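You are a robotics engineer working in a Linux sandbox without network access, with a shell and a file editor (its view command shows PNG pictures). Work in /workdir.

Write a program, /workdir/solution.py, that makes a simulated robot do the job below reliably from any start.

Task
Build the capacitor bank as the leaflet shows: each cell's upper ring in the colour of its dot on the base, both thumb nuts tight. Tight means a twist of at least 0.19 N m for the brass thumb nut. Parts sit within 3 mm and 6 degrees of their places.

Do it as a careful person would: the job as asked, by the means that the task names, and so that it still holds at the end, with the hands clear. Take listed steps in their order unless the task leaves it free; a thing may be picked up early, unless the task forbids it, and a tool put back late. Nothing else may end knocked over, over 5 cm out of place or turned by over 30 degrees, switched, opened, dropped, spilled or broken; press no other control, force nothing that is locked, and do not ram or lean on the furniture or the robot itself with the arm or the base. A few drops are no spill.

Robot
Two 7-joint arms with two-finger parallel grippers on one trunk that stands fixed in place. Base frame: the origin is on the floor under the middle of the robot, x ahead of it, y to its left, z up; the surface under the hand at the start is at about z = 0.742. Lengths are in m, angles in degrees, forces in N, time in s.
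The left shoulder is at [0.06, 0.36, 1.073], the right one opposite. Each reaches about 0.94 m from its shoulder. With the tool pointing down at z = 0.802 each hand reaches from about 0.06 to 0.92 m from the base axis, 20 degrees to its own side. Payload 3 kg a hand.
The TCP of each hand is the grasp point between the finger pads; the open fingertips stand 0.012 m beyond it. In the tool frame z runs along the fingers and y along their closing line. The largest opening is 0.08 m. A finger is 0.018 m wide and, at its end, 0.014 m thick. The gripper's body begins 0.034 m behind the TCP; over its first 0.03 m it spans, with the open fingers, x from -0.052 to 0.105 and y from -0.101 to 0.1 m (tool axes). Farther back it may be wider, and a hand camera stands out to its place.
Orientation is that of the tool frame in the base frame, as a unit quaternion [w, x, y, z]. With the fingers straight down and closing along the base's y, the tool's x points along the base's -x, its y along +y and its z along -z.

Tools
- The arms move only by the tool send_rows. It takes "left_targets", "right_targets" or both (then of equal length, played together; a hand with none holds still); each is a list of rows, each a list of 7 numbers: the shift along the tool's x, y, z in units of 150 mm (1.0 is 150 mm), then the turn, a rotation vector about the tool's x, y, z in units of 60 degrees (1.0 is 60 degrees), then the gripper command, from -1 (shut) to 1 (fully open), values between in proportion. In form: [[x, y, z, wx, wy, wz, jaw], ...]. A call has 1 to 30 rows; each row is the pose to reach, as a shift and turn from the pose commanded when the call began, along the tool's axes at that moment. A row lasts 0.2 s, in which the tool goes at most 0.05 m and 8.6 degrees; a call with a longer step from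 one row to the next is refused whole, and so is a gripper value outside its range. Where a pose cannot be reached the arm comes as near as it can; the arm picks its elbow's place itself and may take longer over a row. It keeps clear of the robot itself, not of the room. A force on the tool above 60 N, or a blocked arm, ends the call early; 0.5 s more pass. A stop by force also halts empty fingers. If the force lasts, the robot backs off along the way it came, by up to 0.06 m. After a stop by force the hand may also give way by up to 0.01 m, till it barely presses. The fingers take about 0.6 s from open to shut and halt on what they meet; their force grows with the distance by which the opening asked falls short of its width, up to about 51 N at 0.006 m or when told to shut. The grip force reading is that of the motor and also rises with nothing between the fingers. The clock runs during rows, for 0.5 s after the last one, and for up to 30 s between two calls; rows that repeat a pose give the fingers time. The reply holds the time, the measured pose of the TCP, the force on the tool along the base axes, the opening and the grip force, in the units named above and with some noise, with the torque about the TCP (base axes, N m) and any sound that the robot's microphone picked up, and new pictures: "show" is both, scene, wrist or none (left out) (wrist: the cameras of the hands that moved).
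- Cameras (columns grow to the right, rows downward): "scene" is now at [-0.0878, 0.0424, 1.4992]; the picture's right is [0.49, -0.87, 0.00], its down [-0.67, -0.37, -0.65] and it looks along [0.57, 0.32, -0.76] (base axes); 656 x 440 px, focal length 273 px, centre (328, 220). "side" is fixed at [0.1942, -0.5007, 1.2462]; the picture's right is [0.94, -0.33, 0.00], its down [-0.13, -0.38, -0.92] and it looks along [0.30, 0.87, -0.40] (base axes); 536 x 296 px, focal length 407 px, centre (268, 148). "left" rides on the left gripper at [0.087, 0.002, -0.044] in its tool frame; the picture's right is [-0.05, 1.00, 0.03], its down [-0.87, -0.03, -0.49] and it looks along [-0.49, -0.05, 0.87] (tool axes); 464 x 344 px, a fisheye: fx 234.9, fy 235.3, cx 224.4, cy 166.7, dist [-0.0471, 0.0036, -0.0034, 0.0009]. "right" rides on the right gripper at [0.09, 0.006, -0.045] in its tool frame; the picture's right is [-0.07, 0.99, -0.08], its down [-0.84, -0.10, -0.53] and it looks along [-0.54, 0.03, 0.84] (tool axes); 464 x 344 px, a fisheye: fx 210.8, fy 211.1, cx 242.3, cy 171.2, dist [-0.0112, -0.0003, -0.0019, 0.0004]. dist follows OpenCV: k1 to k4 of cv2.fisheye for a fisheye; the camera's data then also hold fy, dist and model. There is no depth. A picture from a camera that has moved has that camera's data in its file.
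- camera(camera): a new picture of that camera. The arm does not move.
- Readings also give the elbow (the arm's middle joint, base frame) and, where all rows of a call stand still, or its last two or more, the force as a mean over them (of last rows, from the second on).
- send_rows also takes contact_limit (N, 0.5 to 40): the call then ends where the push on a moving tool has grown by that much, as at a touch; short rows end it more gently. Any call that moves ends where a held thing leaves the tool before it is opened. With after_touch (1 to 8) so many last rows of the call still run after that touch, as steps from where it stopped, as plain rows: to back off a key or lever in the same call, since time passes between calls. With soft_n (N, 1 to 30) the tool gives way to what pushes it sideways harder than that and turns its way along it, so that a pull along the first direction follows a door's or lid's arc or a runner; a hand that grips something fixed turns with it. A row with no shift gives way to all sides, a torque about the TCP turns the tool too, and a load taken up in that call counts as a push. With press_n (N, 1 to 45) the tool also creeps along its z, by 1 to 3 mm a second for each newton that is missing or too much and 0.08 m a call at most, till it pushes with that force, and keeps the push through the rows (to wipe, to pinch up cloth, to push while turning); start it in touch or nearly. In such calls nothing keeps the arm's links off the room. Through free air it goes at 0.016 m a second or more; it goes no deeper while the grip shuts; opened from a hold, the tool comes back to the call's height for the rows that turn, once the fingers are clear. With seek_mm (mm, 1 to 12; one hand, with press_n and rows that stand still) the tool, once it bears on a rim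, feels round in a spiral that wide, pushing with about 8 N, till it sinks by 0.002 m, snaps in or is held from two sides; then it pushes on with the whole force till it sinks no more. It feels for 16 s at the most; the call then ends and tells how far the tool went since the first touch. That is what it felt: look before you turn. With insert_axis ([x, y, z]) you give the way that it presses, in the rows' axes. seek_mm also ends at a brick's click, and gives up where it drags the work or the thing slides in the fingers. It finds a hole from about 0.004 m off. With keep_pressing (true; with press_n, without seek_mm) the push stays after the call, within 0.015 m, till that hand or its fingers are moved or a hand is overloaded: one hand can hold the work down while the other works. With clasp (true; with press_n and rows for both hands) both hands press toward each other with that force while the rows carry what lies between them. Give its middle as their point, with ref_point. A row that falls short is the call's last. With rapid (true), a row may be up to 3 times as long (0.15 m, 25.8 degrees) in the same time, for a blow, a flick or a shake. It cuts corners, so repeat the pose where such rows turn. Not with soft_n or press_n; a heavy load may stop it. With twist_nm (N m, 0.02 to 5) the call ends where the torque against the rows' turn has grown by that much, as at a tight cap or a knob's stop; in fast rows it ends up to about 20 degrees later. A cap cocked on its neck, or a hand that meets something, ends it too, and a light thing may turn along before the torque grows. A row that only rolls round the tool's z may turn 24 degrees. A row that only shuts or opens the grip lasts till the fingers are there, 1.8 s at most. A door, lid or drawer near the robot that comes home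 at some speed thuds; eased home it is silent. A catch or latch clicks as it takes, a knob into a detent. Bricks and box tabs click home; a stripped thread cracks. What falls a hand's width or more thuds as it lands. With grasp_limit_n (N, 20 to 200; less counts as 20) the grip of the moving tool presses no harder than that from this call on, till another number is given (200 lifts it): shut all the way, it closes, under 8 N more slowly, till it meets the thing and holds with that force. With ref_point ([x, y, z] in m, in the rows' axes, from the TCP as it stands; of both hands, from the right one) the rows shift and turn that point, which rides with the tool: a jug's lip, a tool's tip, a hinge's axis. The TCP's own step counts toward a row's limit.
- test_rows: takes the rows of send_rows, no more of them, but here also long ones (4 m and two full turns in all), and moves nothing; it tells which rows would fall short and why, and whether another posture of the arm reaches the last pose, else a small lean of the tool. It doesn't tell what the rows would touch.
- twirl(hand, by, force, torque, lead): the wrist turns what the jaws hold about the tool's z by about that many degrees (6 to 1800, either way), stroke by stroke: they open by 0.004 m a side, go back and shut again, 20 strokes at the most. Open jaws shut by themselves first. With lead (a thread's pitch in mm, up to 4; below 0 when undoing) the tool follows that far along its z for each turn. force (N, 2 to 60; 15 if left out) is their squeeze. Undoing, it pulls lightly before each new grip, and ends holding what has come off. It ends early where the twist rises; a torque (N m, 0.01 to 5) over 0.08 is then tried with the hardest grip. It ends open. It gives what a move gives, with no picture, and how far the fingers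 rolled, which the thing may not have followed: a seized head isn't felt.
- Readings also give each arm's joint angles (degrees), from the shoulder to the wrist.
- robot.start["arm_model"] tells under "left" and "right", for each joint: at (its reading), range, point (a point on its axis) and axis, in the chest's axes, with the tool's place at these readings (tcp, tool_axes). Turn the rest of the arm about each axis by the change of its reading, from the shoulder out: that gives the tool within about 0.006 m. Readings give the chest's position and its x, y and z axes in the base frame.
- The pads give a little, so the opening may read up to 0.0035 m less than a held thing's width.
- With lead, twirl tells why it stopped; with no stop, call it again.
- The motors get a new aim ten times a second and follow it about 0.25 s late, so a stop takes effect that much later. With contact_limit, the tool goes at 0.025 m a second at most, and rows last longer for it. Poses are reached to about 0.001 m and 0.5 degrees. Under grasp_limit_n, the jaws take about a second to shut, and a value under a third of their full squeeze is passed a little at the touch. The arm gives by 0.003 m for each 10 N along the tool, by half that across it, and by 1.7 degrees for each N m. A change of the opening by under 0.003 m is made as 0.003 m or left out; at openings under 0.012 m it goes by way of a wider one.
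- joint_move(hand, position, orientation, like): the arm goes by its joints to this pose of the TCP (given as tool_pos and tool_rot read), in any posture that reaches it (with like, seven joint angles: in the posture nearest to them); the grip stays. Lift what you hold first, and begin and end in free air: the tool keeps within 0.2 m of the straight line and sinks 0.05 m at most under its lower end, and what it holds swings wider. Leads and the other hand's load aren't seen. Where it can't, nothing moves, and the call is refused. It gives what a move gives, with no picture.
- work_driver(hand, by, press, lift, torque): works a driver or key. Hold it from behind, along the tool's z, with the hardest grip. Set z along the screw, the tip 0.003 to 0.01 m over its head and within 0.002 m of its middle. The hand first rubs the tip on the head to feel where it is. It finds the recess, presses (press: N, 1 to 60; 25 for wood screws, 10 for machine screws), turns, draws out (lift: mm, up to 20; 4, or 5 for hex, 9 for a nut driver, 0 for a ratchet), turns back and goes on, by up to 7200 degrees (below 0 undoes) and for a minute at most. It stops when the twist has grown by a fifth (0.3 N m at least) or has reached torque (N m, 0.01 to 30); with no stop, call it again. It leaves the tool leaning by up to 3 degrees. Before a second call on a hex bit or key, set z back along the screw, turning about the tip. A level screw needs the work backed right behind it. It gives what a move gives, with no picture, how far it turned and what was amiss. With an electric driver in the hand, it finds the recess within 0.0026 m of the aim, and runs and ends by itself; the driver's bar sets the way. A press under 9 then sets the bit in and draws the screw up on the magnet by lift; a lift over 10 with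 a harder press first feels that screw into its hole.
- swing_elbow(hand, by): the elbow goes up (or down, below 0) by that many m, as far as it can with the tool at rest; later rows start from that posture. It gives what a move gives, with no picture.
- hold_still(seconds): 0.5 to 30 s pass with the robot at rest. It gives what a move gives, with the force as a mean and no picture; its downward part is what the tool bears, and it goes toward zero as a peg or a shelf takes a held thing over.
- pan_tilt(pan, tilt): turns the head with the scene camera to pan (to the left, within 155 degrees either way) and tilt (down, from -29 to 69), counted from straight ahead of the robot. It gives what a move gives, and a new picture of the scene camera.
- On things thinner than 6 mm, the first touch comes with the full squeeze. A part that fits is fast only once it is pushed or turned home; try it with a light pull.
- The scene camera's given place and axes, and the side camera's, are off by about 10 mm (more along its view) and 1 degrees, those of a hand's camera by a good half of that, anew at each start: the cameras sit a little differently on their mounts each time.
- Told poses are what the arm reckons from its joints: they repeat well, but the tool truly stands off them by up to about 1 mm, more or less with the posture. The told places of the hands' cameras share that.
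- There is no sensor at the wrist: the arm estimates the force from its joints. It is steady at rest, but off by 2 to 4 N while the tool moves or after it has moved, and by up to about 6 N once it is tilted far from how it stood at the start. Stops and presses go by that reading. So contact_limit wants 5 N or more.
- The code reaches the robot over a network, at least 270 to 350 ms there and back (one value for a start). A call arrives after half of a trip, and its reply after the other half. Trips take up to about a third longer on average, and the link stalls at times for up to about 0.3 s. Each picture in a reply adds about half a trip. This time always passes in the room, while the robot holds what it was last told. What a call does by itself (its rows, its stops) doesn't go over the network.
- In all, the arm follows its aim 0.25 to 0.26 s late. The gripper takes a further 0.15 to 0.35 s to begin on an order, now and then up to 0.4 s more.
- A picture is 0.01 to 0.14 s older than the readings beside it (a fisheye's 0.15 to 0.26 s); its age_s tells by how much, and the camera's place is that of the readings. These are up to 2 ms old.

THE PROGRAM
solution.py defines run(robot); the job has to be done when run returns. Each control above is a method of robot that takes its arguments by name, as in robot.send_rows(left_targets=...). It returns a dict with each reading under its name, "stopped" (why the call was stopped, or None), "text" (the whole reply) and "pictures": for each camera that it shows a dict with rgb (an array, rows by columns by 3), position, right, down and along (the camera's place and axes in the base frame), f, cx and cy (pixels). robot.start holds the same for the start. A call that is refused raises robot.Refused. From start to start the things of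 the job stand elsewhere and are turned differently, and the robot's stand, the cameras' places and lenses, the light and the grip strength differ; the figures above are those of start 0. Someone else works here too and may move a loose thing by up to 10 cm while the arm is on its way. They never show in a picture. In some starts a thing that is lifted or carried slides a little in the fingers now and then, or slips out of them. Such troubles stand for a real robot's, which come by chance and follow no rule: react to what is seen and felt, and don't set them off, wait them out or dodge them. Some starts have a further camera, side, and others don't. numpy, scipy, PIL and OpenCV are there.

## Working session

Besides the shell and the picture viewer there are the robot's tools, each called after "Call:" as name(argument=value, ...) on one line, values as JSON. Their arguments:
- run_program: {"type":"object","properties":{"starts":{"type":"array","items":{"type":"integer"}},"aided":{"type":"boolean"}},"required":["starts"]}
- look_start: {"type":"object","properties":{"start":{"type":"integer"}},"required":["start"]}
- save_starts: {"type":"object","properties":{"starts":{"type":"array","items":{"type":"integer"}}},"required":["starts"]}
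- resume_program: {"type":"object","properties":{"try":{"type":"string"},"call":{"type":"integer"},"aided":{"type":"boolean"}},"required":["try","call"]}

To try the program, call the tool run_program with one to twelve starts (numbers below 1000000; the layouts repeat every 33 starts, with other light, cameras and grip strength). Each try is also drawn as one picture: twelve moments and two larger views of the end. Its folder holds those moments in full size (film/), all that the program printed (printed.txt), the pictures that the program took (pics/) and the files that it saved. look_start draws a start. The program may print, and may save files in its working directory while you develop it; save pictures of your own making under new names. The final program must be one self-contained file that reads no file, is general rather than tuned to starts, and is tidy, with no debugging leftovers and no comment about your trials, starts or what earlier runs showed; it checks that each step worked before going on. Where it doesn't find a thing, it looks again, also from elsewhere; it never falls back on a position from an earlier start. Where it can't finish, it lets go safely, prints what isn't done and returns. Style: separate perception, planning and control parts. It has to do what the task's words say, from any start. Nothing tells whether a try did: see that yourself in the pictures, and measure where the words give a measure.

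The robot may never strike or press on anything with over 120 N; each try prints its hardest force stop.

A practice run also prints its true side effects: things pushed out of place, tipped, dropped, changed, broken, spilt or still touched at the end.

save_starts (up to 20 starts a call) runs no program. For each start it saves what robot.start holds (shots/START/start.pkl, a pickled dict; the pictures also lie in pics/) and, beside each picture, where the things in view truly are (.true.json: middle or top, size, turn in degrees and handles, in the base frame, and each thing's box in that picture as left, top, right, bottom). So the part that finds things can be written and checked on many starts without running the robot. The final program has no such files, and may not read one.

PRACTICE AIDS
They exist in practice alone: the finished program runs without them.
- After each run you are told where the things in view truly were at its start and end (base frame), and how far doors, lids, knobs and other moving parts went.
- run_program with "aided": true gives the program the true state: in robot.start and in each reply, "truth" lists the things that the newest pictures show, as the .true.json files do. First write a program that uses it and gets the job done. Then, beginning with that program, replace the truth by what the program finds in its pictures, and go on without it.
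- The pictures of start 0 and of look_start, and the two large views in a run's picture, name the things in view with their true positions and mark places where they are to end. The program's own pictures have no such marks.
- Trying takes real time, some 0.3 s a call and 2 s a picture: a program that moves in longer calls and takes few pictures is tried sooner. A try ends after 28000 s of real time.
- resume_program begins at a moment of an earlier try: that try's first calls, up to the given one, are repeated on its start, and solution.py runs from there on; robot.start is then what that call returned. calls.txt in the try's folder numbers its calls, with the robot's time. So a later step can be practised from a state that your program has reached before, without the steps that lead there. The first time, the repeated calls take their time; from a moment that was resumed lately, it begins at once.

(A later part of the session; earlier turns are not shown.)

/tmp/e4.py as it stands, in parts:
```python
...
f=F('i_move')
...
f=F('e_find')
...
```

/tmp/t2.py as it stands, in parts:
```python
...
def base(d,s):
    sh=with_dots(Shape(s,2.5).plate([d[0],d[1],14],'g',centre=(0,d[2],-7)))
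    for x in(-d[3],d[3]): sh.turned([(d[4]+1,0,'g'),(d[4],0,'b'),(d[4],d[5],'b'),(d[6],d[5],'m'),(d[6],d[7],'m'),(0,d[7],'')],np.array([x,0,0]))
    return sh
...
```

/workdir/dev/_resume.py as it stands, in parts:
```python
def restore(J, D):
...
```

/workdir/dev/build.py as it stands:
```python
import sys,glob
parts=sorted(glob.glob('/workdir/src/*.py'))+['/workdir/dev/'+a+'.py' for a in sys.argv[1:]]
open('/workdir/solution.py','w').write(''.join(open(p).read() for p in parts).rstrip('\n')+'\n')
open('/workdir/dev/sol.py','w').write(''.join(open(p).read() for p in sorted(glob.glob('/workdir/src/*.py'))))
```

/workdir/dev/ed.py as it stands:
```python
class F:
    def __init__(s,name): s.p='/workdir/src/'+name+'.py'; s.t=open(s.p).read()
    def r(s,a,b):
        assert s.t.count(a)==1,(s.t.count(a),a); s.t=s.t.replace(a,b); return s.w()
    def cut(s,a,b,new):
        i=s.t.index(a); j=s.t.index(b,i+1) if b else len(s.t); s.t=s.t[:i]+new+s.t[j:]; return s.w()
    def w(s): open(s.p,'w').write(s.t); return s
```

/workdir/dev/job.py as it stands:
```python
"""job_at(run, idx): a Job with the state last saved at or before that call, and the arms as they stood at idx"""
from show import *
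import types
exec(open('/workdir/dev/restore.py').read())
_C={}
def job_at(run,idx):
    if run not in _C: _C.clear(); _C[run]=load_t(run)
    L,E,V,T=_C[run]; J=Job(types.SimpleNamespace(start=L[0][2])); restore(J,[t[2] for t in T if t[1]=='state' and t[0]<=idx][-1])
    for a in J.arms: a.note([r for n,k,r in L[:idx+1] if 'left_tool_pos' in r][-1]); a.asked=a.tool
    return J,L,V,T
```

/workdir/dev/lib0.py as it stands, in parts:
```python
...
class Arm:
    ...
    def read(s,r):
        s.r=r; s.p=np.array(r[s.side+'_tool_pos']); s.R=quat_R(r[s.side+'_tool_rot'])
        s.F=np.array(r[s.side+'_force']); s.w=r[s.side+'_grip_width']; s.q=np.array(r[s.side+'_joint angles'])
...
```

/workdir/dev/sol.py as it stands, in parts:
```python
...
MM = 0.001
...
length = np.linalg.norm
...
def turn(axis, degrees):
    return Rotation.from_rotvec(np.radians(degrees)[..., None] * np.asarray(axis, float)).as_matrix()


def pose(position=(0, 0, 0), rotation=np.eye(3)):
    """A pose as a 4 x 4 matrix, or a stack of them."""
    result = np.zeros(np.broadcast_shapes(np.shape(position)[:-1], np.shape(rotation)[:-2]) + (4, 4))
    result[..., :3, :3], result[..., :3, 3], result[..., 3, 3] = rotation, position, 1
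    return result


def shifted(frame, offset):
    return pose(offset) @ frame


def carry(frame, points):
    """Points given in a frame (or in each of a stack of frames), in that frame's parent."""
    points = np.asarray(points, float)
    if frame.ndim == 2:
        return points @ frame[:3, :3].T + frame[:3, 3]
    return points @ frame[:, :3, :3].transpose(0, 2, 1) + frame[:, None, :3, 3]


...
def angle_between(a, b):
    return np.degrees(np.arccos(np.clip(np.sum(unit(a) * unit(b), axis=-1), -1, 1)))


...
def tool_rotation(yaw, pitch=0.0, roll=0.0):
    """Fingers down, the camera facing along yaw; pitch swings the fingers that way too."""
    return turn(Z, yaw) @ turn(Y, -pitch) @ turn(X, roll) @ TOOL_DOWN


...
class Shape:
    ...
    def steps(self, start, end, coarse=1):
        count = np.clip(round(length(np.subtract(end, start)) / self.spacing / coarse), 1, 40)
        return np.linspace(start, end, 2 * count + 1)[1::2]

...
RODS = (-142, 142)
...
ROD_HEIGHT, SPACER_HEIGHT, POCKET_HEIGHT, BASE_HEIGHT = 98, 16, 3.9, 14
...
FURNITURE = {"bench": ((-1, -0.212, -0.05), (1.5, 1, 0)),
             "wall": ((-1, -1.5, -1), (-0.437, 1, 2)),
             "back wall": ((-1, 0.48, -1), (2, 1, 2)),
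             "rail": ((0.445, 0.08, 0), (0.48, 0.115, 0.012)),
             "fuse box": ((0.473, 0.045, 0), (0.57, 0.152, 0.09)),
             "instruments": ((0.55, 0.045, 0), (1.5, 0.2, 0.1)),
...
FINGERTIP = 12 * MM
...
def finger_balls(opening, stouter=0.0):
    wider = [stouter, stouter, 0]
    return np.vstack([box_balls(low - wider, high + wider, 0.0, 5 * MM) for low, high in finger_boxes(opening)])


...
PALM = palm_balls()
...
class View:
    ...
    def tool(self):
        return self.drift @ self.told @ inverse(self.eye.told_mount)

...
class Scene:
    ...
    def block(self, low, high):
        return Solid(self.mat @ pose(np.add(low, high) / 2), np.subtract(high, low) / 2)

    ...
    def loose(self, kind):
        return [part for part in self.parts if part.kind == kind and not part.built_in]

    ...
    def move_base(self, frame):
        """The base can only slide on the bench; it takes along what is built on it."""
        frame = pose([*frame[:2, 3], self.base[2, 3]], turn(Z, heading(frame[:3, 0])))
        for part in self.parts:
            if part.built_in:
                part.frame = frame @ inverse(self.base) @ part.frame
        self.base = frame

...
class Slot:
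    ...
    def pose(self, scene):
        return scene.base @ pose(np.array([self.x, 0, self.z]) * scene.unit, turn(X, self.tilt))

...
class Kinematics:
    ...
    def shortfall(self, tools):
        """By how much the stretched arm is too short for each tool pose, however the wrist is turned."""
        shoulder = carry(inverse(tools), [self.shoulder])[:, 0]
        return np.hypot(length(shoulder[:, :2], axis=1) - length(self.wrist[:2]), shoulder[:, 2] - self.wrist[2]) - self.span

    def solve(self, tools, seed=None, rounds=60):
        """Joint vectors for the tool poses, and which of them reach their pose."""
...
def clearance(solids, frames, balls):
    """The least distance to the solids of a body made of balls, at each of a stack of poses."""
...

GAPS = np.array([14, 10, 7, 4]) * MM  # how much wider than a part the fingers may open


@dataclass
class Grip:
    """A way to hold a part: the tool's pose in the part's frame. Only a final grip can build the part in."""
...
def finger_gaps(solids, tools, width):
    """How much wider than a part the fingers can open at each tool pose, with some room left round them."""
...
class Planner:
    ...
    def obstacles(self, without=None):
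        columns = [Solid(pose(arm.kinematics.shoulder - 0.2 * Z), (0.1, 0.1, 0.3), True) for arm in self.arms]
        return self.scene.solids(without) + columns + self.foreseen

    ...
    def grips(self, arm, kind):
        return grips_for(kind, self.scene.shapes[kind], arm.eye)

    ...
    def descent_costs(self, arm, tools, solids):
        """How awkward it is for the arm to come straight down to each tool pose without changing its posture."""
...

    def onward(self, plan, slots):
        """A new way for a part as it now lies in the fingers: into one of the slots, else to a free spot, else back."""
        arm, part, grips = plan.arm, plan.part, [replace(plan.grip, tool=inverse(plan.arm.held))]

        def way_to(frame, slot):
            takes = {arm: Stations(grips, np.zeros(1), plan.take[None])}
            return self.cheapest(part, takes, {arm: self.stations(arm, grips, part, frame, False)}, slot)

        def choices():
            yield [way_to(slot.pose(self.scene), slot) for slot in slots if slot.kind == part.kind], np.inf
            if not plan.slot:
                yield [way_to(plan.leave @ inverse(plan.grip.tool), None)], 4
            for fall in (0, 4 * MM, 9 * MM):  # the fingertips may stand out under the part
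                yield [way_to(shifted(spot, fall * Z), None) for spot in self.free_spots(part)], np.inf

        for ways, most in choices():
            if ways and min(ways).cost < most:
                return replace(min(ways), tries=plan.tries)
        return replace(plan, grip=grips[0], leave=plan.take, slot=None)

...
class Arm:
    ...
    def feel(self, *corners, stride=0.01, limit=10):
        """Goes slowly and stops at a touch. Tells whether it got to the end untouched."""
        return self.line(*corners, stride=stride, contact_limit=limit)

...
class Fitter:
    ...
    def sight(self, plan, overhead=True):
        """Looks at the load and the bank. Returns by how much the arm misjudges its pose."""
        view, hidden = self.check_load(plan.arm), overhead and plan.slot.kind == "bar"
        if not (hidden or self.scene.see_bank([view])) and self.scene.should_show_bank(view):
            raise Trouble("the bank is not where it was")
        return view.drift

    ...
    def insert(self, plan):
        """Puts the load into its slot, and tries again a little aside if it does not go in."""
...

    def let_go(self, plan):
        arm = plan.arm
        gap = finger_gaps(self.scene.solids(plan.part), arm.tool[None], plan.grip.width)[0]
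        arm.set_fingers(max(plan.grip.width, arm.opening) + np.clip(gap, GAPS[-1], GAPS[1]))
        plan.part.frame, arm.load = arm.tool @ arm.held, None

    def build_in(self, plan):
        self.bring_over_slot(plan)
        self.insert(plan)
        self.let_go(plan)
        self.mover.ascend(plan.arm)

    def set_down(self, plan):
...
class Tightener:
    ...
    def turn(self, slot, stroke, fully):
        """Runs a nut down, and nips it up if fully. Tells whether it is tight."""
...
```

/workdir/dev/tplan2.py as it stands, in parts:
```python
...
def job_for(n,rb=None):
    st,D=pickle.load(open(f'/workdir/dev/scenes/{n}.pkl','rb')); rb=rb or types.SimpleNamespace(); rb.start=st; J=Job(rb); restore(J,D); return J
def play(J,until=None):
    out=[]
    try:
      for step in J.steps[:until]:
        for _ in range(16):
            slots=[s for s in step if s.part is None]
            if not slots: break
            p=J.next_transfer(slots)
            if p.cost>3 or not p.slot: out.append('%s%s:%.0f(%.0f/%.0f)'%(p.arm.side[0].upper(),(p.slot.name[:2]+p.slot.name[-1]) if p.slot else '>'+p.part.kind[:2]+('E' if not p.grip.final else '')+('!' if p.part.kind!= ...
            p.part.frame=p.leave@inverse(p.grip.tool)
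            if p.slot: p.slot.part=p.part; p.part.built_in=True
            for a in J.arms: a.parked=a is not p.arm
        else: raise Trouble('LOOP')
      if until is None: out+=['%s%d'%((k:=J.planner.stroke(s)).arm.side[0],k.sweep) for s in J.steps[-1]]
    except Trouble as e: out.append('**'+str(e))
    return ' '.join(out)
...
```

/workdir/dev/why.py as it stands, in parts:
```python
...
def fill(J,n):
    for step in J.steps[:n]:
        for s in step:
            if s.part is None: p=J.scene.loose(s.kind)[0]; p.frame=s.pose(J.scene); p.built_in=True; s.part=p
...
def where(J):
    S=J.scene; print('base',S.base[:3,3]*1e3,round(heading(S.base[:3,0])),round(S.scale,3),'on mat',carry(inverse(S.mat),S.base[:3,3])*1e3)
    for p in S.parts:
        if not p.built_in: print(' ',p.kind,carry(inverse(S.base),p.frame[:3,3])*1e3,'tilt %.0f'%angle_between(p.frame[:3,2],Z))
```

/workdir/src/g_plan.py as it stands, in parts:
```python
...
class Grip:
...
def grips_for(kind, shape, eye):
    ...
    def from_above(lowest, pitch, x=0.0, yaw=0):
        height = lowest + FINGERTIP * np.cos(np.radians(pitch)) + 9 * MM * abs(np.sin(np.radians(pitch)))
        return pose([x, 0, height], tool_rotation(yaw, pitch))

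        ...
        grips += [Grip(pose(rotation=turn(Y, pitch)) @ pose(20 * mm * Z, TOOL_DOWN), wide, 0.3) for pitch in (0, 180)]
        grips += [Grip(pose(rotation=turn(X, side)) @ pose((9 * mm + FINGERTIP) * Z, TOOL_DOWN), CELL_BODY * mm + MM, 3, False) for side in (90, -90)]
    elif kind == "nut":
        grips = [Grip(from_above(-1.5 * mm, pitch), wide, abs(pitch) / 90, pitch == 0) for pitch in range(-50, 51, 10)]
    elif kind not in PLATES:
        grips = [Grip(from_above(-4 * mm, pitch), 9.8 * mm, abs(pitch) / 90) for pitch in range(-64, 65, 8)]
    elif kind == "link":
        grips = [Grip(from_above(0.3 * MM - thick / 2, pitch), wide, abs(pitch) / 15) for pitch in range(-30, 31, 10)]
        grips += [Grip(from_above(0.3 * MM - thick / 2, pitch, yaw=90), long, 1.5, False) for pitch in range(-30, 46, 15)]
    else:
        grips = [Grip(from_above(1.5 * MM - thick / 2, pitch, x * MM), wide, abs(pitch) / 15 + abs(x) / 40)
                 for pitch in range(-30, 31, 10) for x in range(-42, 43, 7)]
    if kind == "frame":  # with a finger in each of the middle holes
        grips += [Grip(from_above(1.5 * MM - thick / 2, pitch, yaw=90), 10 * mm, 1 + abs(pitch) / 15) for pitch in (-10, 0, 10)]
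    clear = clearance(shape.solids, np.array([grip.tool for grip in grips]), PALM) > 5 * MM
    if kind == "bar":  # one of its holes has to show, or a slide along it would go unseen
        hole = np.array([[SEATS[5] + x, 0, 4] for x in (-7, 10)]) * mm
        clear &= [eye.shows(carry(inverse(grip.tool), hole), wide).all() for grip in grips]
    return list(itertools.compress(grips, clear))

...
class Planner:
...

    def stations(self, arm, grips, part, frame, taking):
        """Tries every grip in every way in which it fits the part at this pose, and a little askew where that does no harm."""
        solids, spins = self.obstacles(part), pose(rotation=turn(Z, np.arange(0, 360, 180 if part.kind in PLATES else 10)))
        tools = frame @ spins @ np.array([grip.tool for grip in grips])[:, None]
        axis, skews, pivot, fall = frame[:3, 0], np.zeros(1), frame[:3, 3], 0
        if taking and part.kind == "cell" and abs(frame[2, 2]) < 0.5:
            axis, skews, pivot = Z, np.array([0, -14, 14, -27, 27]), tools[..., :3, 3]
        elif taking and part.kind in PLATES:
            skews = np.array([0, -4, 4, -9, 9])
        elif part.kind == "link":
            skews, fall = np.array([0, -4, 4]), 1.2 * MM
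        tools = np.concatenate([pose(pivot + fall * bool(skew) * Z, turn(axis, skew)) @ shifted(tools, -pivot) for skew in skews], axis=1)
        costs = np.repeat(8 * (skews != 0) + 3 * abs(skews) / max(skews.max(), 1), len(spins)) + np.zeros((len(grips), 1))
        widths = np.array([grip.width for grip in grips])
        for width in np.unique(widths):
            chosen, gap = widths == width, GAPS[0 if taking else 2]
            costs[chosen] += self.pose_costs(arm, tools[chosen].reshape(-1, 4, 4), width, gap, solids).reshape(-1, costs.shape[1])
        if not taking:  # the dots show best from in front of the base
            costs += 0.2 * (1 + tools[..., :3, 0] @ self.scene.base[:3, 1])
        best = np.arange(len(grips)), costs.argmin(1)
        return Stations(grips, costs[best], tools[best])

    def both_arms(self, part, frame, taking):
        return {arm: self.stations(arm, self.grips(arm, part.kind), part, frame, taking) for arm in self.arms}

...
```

```bash
cd /workdir && export OMP_NUM_THREADS=1 OPENBLAS_NUM_THREADS=1 && python3 - <<'E'
import sys; sys.path.insert(0,'dev')
from ed import F
g=F('g_plan')
if 'very tips' not in g.t:
  g.r('''        grips += [Grip(pose(rotation=turn(Y, pitch)) @ pose(20''','''        grips += [Grip(pose(along * mm * Z, tool_rotation(yaw, pitch)) @ pose(-9 * MM * Z), wide, 8, False)  # the very tips reach farthest
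                  for pitch in (-100, -90, -80, 80, 90, 100) for along in (-20, 0, 20) for yaw in (-3.5, 3.5)]
        grips += [Grip(pose(rotation=turn(Y, pitch)) @ pose(20''')
E
python3 dev/build.py rec; cat /tmp/p1.txt; (python3 dev/tplan2.py 3 > /tmp/p2.txt 2>&1 &); cat > /tmp/w3.py <<'E'
import sys; sys.path.insert(0,'/workdir/dev')
from why import *
J=job_for(28); S=J.scene; P=J.planner; part=S.loose('link')[1]; slot=J.steps[0][2]; fr=slot.pose(S); so=P.obstacles(part)
for arm in J.arms:
  for g in P.grips(arm,'link')[1:6]:
    for sp in (0,180):
      for sk in (0,-4,4):
        t=(pose(fr[:3,3]+1.2*MM*bool(sk)*Z,turn(fr[:3,0],sk))@shifted(fr@pose(rotation=turn(Z,sp))@g.tool,-fr[:3,3]))[None]; sh=arm.kinematics.shortfall(t)[0]
        if sh<.004: print(arm.side,round(g.cost*15),sp,sk,'short %.1f'%(sh*1e3),clearance(so,shifted(t,1.5*MM*Z),finger_balls(g.width+.004))*1e3,clearance(so,t,PALM)*1e3,finger_gaps(so,t,g.width)*1e3,P.descent_costs(arm,t,so),np.degrees(arm.kinematics.solve(t)[0]).round())
E
python3 /tmp/w3.py
```

```text
28 7s **no link can be brought into its place
21 135s L>ce:6(5/5) Lce5:3(27/65) L>ce:7(5/11) Lce1:3(27/65) L>ce:17(5/11) Rce3:4(36/55) Lup2:5(30/30) **no black post can be brought into its place
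right 20 0 0 short -5.6 [1.8] [-3.6] [14.] [1.6] [[ 14.  78.  17.  41.   3.  54. 109.]]
right 20 0 4 short -16.8 [1.2] [-1.9] [14.] [1.5] [[ 13.  73.  17.  52.   2.  45. 109.]]
right 10 0 4 short -5.5 [1.2] [-3.2] [14.] [2.3] [[ 22.  76.   2.  41.   6.  55. 113.]]
right 10 180 4 short -5.5 [1.2] [-3.2] [14.] [0.1] [[ 21.  76.   4.  41.   4.  55. -66.]]
right 20 180 0 short -5.6 [1.8] [-6.9] [14.] [0.1] [[ 17.  77.  10.  41.  11.  55. -73.]]
right 20 180 4 short -16.8 [1.2] [-2.7] [14.] [0.] [[ 17.  72.  10.  52.  11.  46. -74.]]
```

```bash
cd /workdir && export OMP_NUM_THREADS=1 OPENBLAS_NUM_THREADS=1 && python3 - <<'E'
import sys; sys.path.insert(0,'dev')
from ed import F
g=F('g_plan')
old=open('v/src_020/g_plan.py').read()
g.cut('    def stations(','    def both_arms',old[old.index('    def stations('):old.index('    def both_arms')])
g.r('''long, 1.5, False) for pitch in range(-30, 46, 15)]
''','''long, 1.5, False) for pitch in range(-30, 46, 15)]
        grips += [Grip(from_above(POCKET_HEIGHT * mm - 1.2 * MM - thick / 2, pitch, yaw=90), long, 9 + abs(pitch) / 5)  # over a pocket's walls
                  for pitch in range(-24, 25, 8)]
''')
t=open('dev/tplan2.py').read()
t=t.replace("restore(J,D); return J","restore(J,D); J.scene.fixtures.pop('fuse holder',0); J.scene.fixtures.update({k:J.scene.block(*c) for k,c in FURNITURE.items()}); return J")
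open('dev/tplan2.py','w').write(t)
E
python3 dev/build.py rec; python3 dev/tplan2.py 28 21; cat /tmp/p2.txt
```

```text
28 10s **no link can be brought into its place
21 250s L>ce:6(5/5) Lce5:3(27/65) L>ce:7(5/11) Lce1:3(27/65) L>ceE:16(14/14) Lce3:3(45/45) Lup2:5(30/30) Rblt:4(48/48) l120 r120
```

```bash
cd /workdir && export OMP_NUM_THREADS=1 OPENBLAS_NUM_THREADS=1 && cat > /tmp/w3.py <<'E'
import sys; sys.path.insert(0,'/workdir/dev')
from why import *
J=job_for(28); S=J.scene; P=J.planner; part=S.loose('link')[1]; slot=J.steps[0][2]; fr=slot.pose(S); so=P.obstacles(part)
for arm in J.arms:
  for g in P.grips(arm,'link')[-7:]:
    for sp in (0,180):
        t=(fr@pose(rotation=turn(Z,sp))@g.tool)[None]; sh=arm.kinematics.shortfall(t)[0]
        if sh<.004: print(arm.side,round(g.cost*5-45),sp,'short %.1f'%(sh*1e3),clearance(so,shifted(t,1.5*MM*Z),finger_balls(g.width+.004))*1e3,clearance(so,t,PALM)*1e3,finger_gaps(so,t,g.width)*1e3,P.descent_costs(arm,t,so),np.degrees(arm.kinematics.solve(t)[0]).round())
E
python3 /tmp/w3.py; cat /tmp/p2.txt
```

```text
left 24 180 short -21.8 [-1.8] [-3.9] [0.] [0.] [[  32.   71.   -7.   55.   -7.   32. -148.]]
left 16 180 short -4.4 [-2.] [-6.1] [0.] [0.2] [[  30.   78.   -4.   39.   -4.   48. -153.]]
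left 16 0 short -4.4 [-2.] [-6.1] [0.] [0.2] [[30. 78. -4. 39. -4. 48. 27.]]
left 24 0 short -21.8 [-1.8] [-3.9] [0.] [0.] [[32. 71. -7. 55. -7. 32. 32.]]
right 24 180 short -38.3 [-1.8] [-3.9] [0.] [0.] [[  31.   67.   -9.   64.   -9.   29. -140.]]
right 16 180 short -21.7 [-2.] [-6.1] [0.] [0.] [[  28.   70.   -5.   55.   -5.   42. -145.]]
right 8 180 short -1.8 [-2.] [-6.] [0.] [0.7] [[  26.   79.   -2.   35.   -2.   59. -149.]]
right 8 0 short -1.8 [-2.] [-6.] [0.] [0.7] [[26. 79. -2. 35. -2. 59. 31.]]
right 16 0 short -21.7 [-2.] [-6.1] [0.] [0.] [[28. 70. -5. 55. -5. 42. 35.]]
right 24 0 short -38.3 [-1.8] [-3.9] [0.] [0.] [[31. 67. -9. 64. -9. 29. 40.]]
```

```bash
cd /workdir && export OMP_NUM_THREADS=1 OPENBLAS_NUM_THREADS=1 && python3 - <<'E'
import sys; sys.path.insert(0,'dev')
from ed import F
g=F('g_plan')
g.cut('        grips += [Grip(from_above(POCKET_HEIGHT','    else:\n        grips = [Grip(from_above(1.5','')
g.r('''        grips = [Grip(from_above(0.3 * MM - thick / 2, pitch), wide, abs(pitch) / 15) for pitch in range(-30, 31, 10)]
''','''        grips = [Grip(from_above(0.3 * MM - thick / 2, pitch, x * mm), wide, abs(pitch) / 15 + abs(x) / 12)
                 for pitch in range(-40, 41, 10) for x in (-12, -6, 0, 6, 12)]
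''')
E
python3 dev/build.py rec; cat > /tmp/w3.py <<'E'
import sys; sys.path.insert(0,'/workdir/dev')
from why import *
J=job_for(28); S=J.scene; P=J.planner; part=S.loose('link')[1]; slot=J.steps[0][2]; fr=slot.pose(S); so=P.obstacles(part)
for arm in J.arms:
  for g in P.grips(arm,'link'):
    for sp in (0,180):
        t=(fr@pose(rotation=turn(Z,sp))@g.tool)[None]; sh=arm.kinematics.shortfall(t)[0]
        if sh<.002 and g.final and clearance(so,t,PALM)>-.002: print(arm.side,round(angle_between(g.tool[:3,2],-Z)),g.tool[0,3]*1e3,sp,'short %.1f'%(sh*1e3),clearance(so,shifted(t,1.5*MM*Z),finger_balls(g.width+.004))*1e3,clearance(so,t,PALM)*1e3,finger_gaps(so,t,g.width)*1e3,P.descent_costs(arm,t,so),np.degrees(arm.kinematics.solve(t)[0]).round())
E
python3 /tmp/w3.py; cat /tmp/p2.txt; python3 dev/tplan2.py 28
```

```text
right 20 -12.339362446862085 0 short -0.5 [1.8] [-0.4] [14.] [1.7] [[ 17.  83.  16.  31.   4.  59. 110.]]
right 20 -6.169681223431042 0 short -3.1 [1.8] [-0.3] [14.] [1.7] [[ 15.  80.  16.  37.   3.  56. 110.]]
right 10 12.339362446862085 0 short 1.1 [-0.5] [-1.3] [4.] [inf] [[ 23.  30.   0. 110.   0.  40. 113.]]
28 11s **no link can be brought into its place
```

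```bash
cd /workdir && export OMP_NUM_THREADS=1 OPENBLAS_NUM_THREADS=1 && ps aux | grep tplan | head -3; cat /tmp/p2.txt; cat > /tmp/w3.py <<'E'
import sys; sys.path.insert(0,'/workdir/dev')
from why import *
J=job_for(28); S=J.scene; P=J.planner; part=S.loose('link')[1]; slot=J.steps[0][2]; fr=slot.pose(S); so=P.obstacles(part); w=19.75*S.unit
for arm in J.arms:
 for sk in (0,4,6):
  K=[(pitch,x,sp,s) for pitch in range(-50,51,5) for x in (-12,-6,0,6,12) for sp in (0,180) for s in {sk,-sk}]
  T=np.array([pose(fr[:3,3]+.3*MM*abs(s)*Z,turn(fr[:3,0],s))@shifted(fr@pose([x*S.unit,0,.3*MM-3*S.unit+FINGERTIP*np.cos(np.radians(p))+9*MM*abs(np.sin(np.radians(p)))],tool_rotation(sp,p)),-fr[:3,3]) for p,x,sp,s in K])
  sh=arm.kinematics.shortfall(T); f=clearance(so,shifted(T,1.5*MM*Z),finger_balls(w+.004)); p=clearance(so,T,PALM)
  for i in np.argsort(np.where((p>.0015)&(f>0),sh,1))[:3]: print(arm.side,K[i],'short %.1f f %.1f p %.1f'%(sh[i]*1e3,f[i]*1e3,p[i]*1e3))
print(sorted((round(job_for(n).scene.base[0,3]*1e3),round(job_for(n).scene.base[1,3]*1e3),n) for n in range(33))[-6:])
E
python3 /tmp/w3.py
```

```text
agent     9182  0.0  0.0   4320  2648 ?        S    07:49   0:00 grep tplan
3 366s L>ceE:10(20/0) Lce5:4(46/45) L>ceE:16(26/24) Rce1:4(45/45) l120 r120
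left (-45, -12, 180, 0) short 5.3 f 1.8 p 8.5
left (-50, -12, 180, 0) short 5.5 f 1.8 p 2.5
left (-40, -12, 180, 0) short 5.9 f 1.8 p 14.4
left (-40, -12, 180, 4) short -4.0 f 1.2 p 14.4
left (-45, -12, 180, 4) short -3.9 f 1.2 p 8.5
left (-35, -12, 180, 4) short -3.3 f 1.2 p 15.3
left (-40, -12, 180, 6) short -8.7 f 0.9 p 14.4
left (-35, -12, 180, 6) short -8.3 f 0.9 p 16.1
left (-45, -12, 180, 6) short -8.3 f 0.9 p 8.5
right (-10, -12, 0, 0) short 11.9 f 0.1 p 4.4
right (-5, -6, 0, 0) short 16.4 f 1.8 p 4.7
right (0, 0, 0, 0) short 21.4 f 1.8 p 5.4
right (-10, -12, 0, 4) short 0.0 f 0.5 p 4.0
right (-5, -6, 0, 4) short 4.2 f 1.2 p 4.4
right (0, 0, 0, 4) short 9.0 f 1.2 p 4.8
right (-10, -12, 0, 6) short -5.6 f 0.7 p 3.8
right (-5, -6, 0, 6) short -1.6 f 0.9 p 4.0
right (0, 0, 0, 6) short 3.1 f 0.9 p 4.8
[(672, 52, 27), (689, -135, 7), (693, 199, 21), (707, 197, 10), (721, 203, 16), (817, 63, 28)]
```

```bash
cd /workdir && export OMP_NUM_THREADS=1 OPENBLAS_NUM_THREADS=1 && cat > /tmp/w4.py <<'E'
import sys; sys.path.insert(0,'/workdir/dev')
from why import *
J=job_for(28); S=J.scene
if sys.argv[1]=='a': fill(J,1)
else: S.move_base(shifted(S.base,-0.03*X))
t=time.time(); print(sys.argv[1],play(J),time.time()-t)
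E
python3 /tmp/w4.py a & python3 /tmp/w4.py b; wait
```

```text
a L>ceE:16(19/11) **no cell can be brought into its place 118.3793420791626
b R>li:4(0/0) Lce1:12(35/55) L>ceE:17(19/25) R>li:3(0/0) R>nuE:3(20/20) l120 r120 172.67130756378174
```

View /workdir/shots/28/pics/000_scene.png

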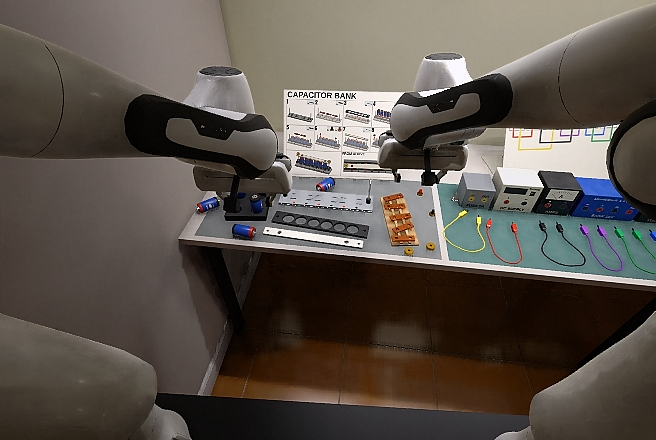

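```bash
cd /workdir && export OMP_NUM_THREADS=1 OPENBLAS_NUM_THREADS=1 && python3 - <<'E'
import sys; sys.path.insert(0,'dev')
from ed import F
g=F('g_plan')
g.r('''        grips = [Grip(from_above(0.3 * MM - thick / 2, pitch, x * mm), wide, abs(pitch) / 15 + abs(x) / 12)
                 for pitch in range(-40, 41, 10) for x in (-12, -6, 0, 6, 12)]
''','''        grips = [Grip(from_above(0.3 * MM - thick / 2, pitch), wide, abs(pitch) / 15) for pitch in range(-30, 31, 10)]
''')
g.r('''    def onward(self''','''    def base_shift(self):
        """The short way by which to draw the loose base nearer, if the arms would hardly reach its ends."""
        rods = carry(self.scene.base, np.outer(RODS, X) * self.scene.unit)
        spans = np.min([length((rods - arm.kinematics.shoulder)[:, :2], axis=1) for arm in self.arms], axis=0)
        return -np.clip(spans.max() - EASY_REACH, 0, 0.032) * self.scene.base[:3, 1]

    def onward(self''')
g.r('''the fingers may open
''','''the fingers may open
EASY_REACH = 0.76
''')
j=F('j_job')
j.r('''    def let_go(self''','''    def draw_base(self, plan, way):
        """Draws the base along by the part that sits in it and is still held."""
        start = plan.arm.tool
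        plan.arm.feel(shifted(plan.arm.asked, way), stride=3 * MM, limit=20)
        self.scene.move_base(shifted(self.scene.base, (plan.arm.tool - start)[:3, 3]))
        self.sight(plan)

    def let_go(self''')
j.r('''        self.insert(plan)
        self.let_go(plan)''','''        self.insert(plan)
        if (plan.slot.kind, plan.slot.x) == ("link", 0) and length(self.planner.base_shift()) > 5 * MM:
            self.draw_base(plan, self.planner.base_shift())
        self.let_go(plan)''')
t=open('dev/tplan2.py').read()
t=t.replace("            for a in J.arms: a.parked","            if p.slot and p.slot.name=='lower link 2': J.scene.move_base(shifted(J.scene.base,J.planner.base_shift()))\n            for a in J.arms: a.parked")
open('dev/tplan2.py','w').write(t)
E
python3 dev/build.py rec; python3 - <<'E'
import sys; sys.path.insert(0,'/workdir/dev')
from why import *
print([round(length(job_for(n).planner.base_shift())*1e3) for n in range(33)])
E
cat dev/mock.py
```

```text
[0, 0, 0, 0, 0, 0, 0, 15, 0, 0, 0, 0, 0, 0, 0, 0, 0, 0, 0, 0, 0, 0, 0, 0, 0, 0, 0, 0, 32, 0, 0, 0, 0]
from tplan2 import *
import sol
rng=np.random.default_rng(int(sys.argv[3])); P=float(sys.argv[2])
class Mock:
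    class Refused(Exception): pass
    def setup(s,J): s.J=J; s.A={a.side:a for a in J.arms}; s.T={a.side:a.tool for a in J.arms}; s.Q={a.side:a.joints for a in J.arms}; s.W={k:.08 for k in s.T}; s.n=0; s.t=0
    def reply(s):
        r={'stopped':None}; s.n+=1; s.t+=.9
        for k,t in s.T.items(): r.update({k+'_tool_pos':t[:3,3],k+'_tool_rot':np.roll(Rotation.from_matrix(t[:3,:3]).as_quat(),1),k+'_joint angles':np.degrees(s.Q[k]),k+'_force':[0,0,0],k+'_moment':[0,0,rng.uniform(0,.6)*(s.W[k]<.029)],k+'_grip_width':s.W[k]})
        return r
    def send_rows(s,**kw):
        k='left' if 'left_targets' in kw else 'right'; rows=np.array(kw[k+'_targets']); full=np.r_[np.zeros((1,7)),rows]
        d=length(np.diff(full[:,:3],axis=0),axis=1)*.15; assert d.max()<.05 and length(np.diff(full[:,3:6],axis=0),axis=1).max()*60<(24 if d.max()<1e-6 else 8.6)
        s.t+=np.maximum(d/.025 if 'contact_limit' in kw else 0*d,.2).sum()
        s.T[k]=s.T[k]@pose(rows[-1,:3]*.15,turn(rows[-1,3:6],60)); s.Q[k]=s.A[k].kinematics.solve(s.T[k][None],s.Q[k])[0][0]; w=(rows[-1,6]+1)*.04
        s.W[k]=.025*S.scale if w<.026*S.scale and all(x.part for x in J.steps[-1]) else w if w>0 else s.J.plan.grip.width-.001 if s.W[k]>0 and rng.random()>P/8 else 0
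        p=s.J.plan
        if p and p.slot and p.arm.load and p.arm.side==k: s.T[k]=shifted(s.T[k],max((p.slot.pose(S)-s.T[k]@p.arm.held)[2,3],0)*Z*S.is_on_bank(p.part))
        return s.reply()
    def joint_move(s,hand,position,like,orientation):
        s.t+=abs(s.Q[hand]-np.radians(like)).max()/.75; s.T[hand]=pose(position,Rotation.from_quat(np.roll(orientation,-1)).as_matrix()); s.Q[hand]=np.radians(like); return s.reply()
    def twirl(s,hand,**k): s.W[hand]=.035; s.T[hand]=shifted(s.T[hand],(s.J.plan.leave-s.T[hand])[2,3]*Z); return dict(s.reply(),stopped='the twist reached the torque that was asked',text='')
    def camera(s,camera):
        s.n+=1; s.t+=.4; p=dict(s.start['pictures'][camera]); c=s.T[camera]@s.A[camera].eye.told_mount; p.update(position=c[:3,3],right=c[:3,0],down=c[:3,1],along=c[:3,2]); return {'pictures':{camera:p}}
rb=Mock(); J=job_for(sys.argv[1],rb); rb.setup(J); S=J.scene; ok=lambda:rng.random()>P
HOME=[(p,p.frame) for p in S.parts]
def review(v,a,c):
    for p,f in HOME:
        if p not in S.parts: p.frame=f; S.parts.append(p)
S.see_resting=lambda p,v:p.frame if ok() else None; S.see_nut=lambda p,s,v:p.frame if ok() else None; S.see_held=lambda p,h,s,v:(h if ok() else pose([.003,0,.002],turn(Y,3))@h) if ok() else None
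S.see_bank=lambda v:v if ok() else []; S.see_placed=lambda p,pl,v:p.frame if ok() else None; S.review=review; J.lookout.survey=lambda:None
try: J.do()
except Trouble as t: print('GIVE UP',t)
J.wind_down(); print(rb.n,'calls',round(rb.t),'s')
```

```bash
cd /workdir && export OMP_NUM_THREADS=1 OPENBLAS_NUM_THREADS=1 && sed -i 's/length(self.planner.base_shift()) > 5 \* MM/length(self.planner.base_shift()) > 0.02/' src/j_job.py && sed -i 's/def review(v,a,c)/def review(v,a)/' dev/mock.py && python3 dev/build.py rec && (timeout 560 python3 dev/mock.py 28 0.0 1 > /tmp/m1.txt 2>&1 & timeout 560 python3 dev/mock.py 0 0.02 2 > /tmp/m2.txt 2>&1; wait); tail -4 /tmp/m1.txt; grep -A1 trouble /tmp/m2.txt | grep -v '^--' | head -50; tail -3 /tmp/m2.txt
```

```text
left hand: turning the left thumb nut
right hand: turning the right thumb nut
the bank is built
626 calls 1154 s
trouble: the link has slipped
left hand: frame to cell frame
trouble: the cell 1 is not to be seen in its place
left hand: cell to cell 2
left hand: turning the right thumb nut
the bank is built
658 calls 1137 s
```

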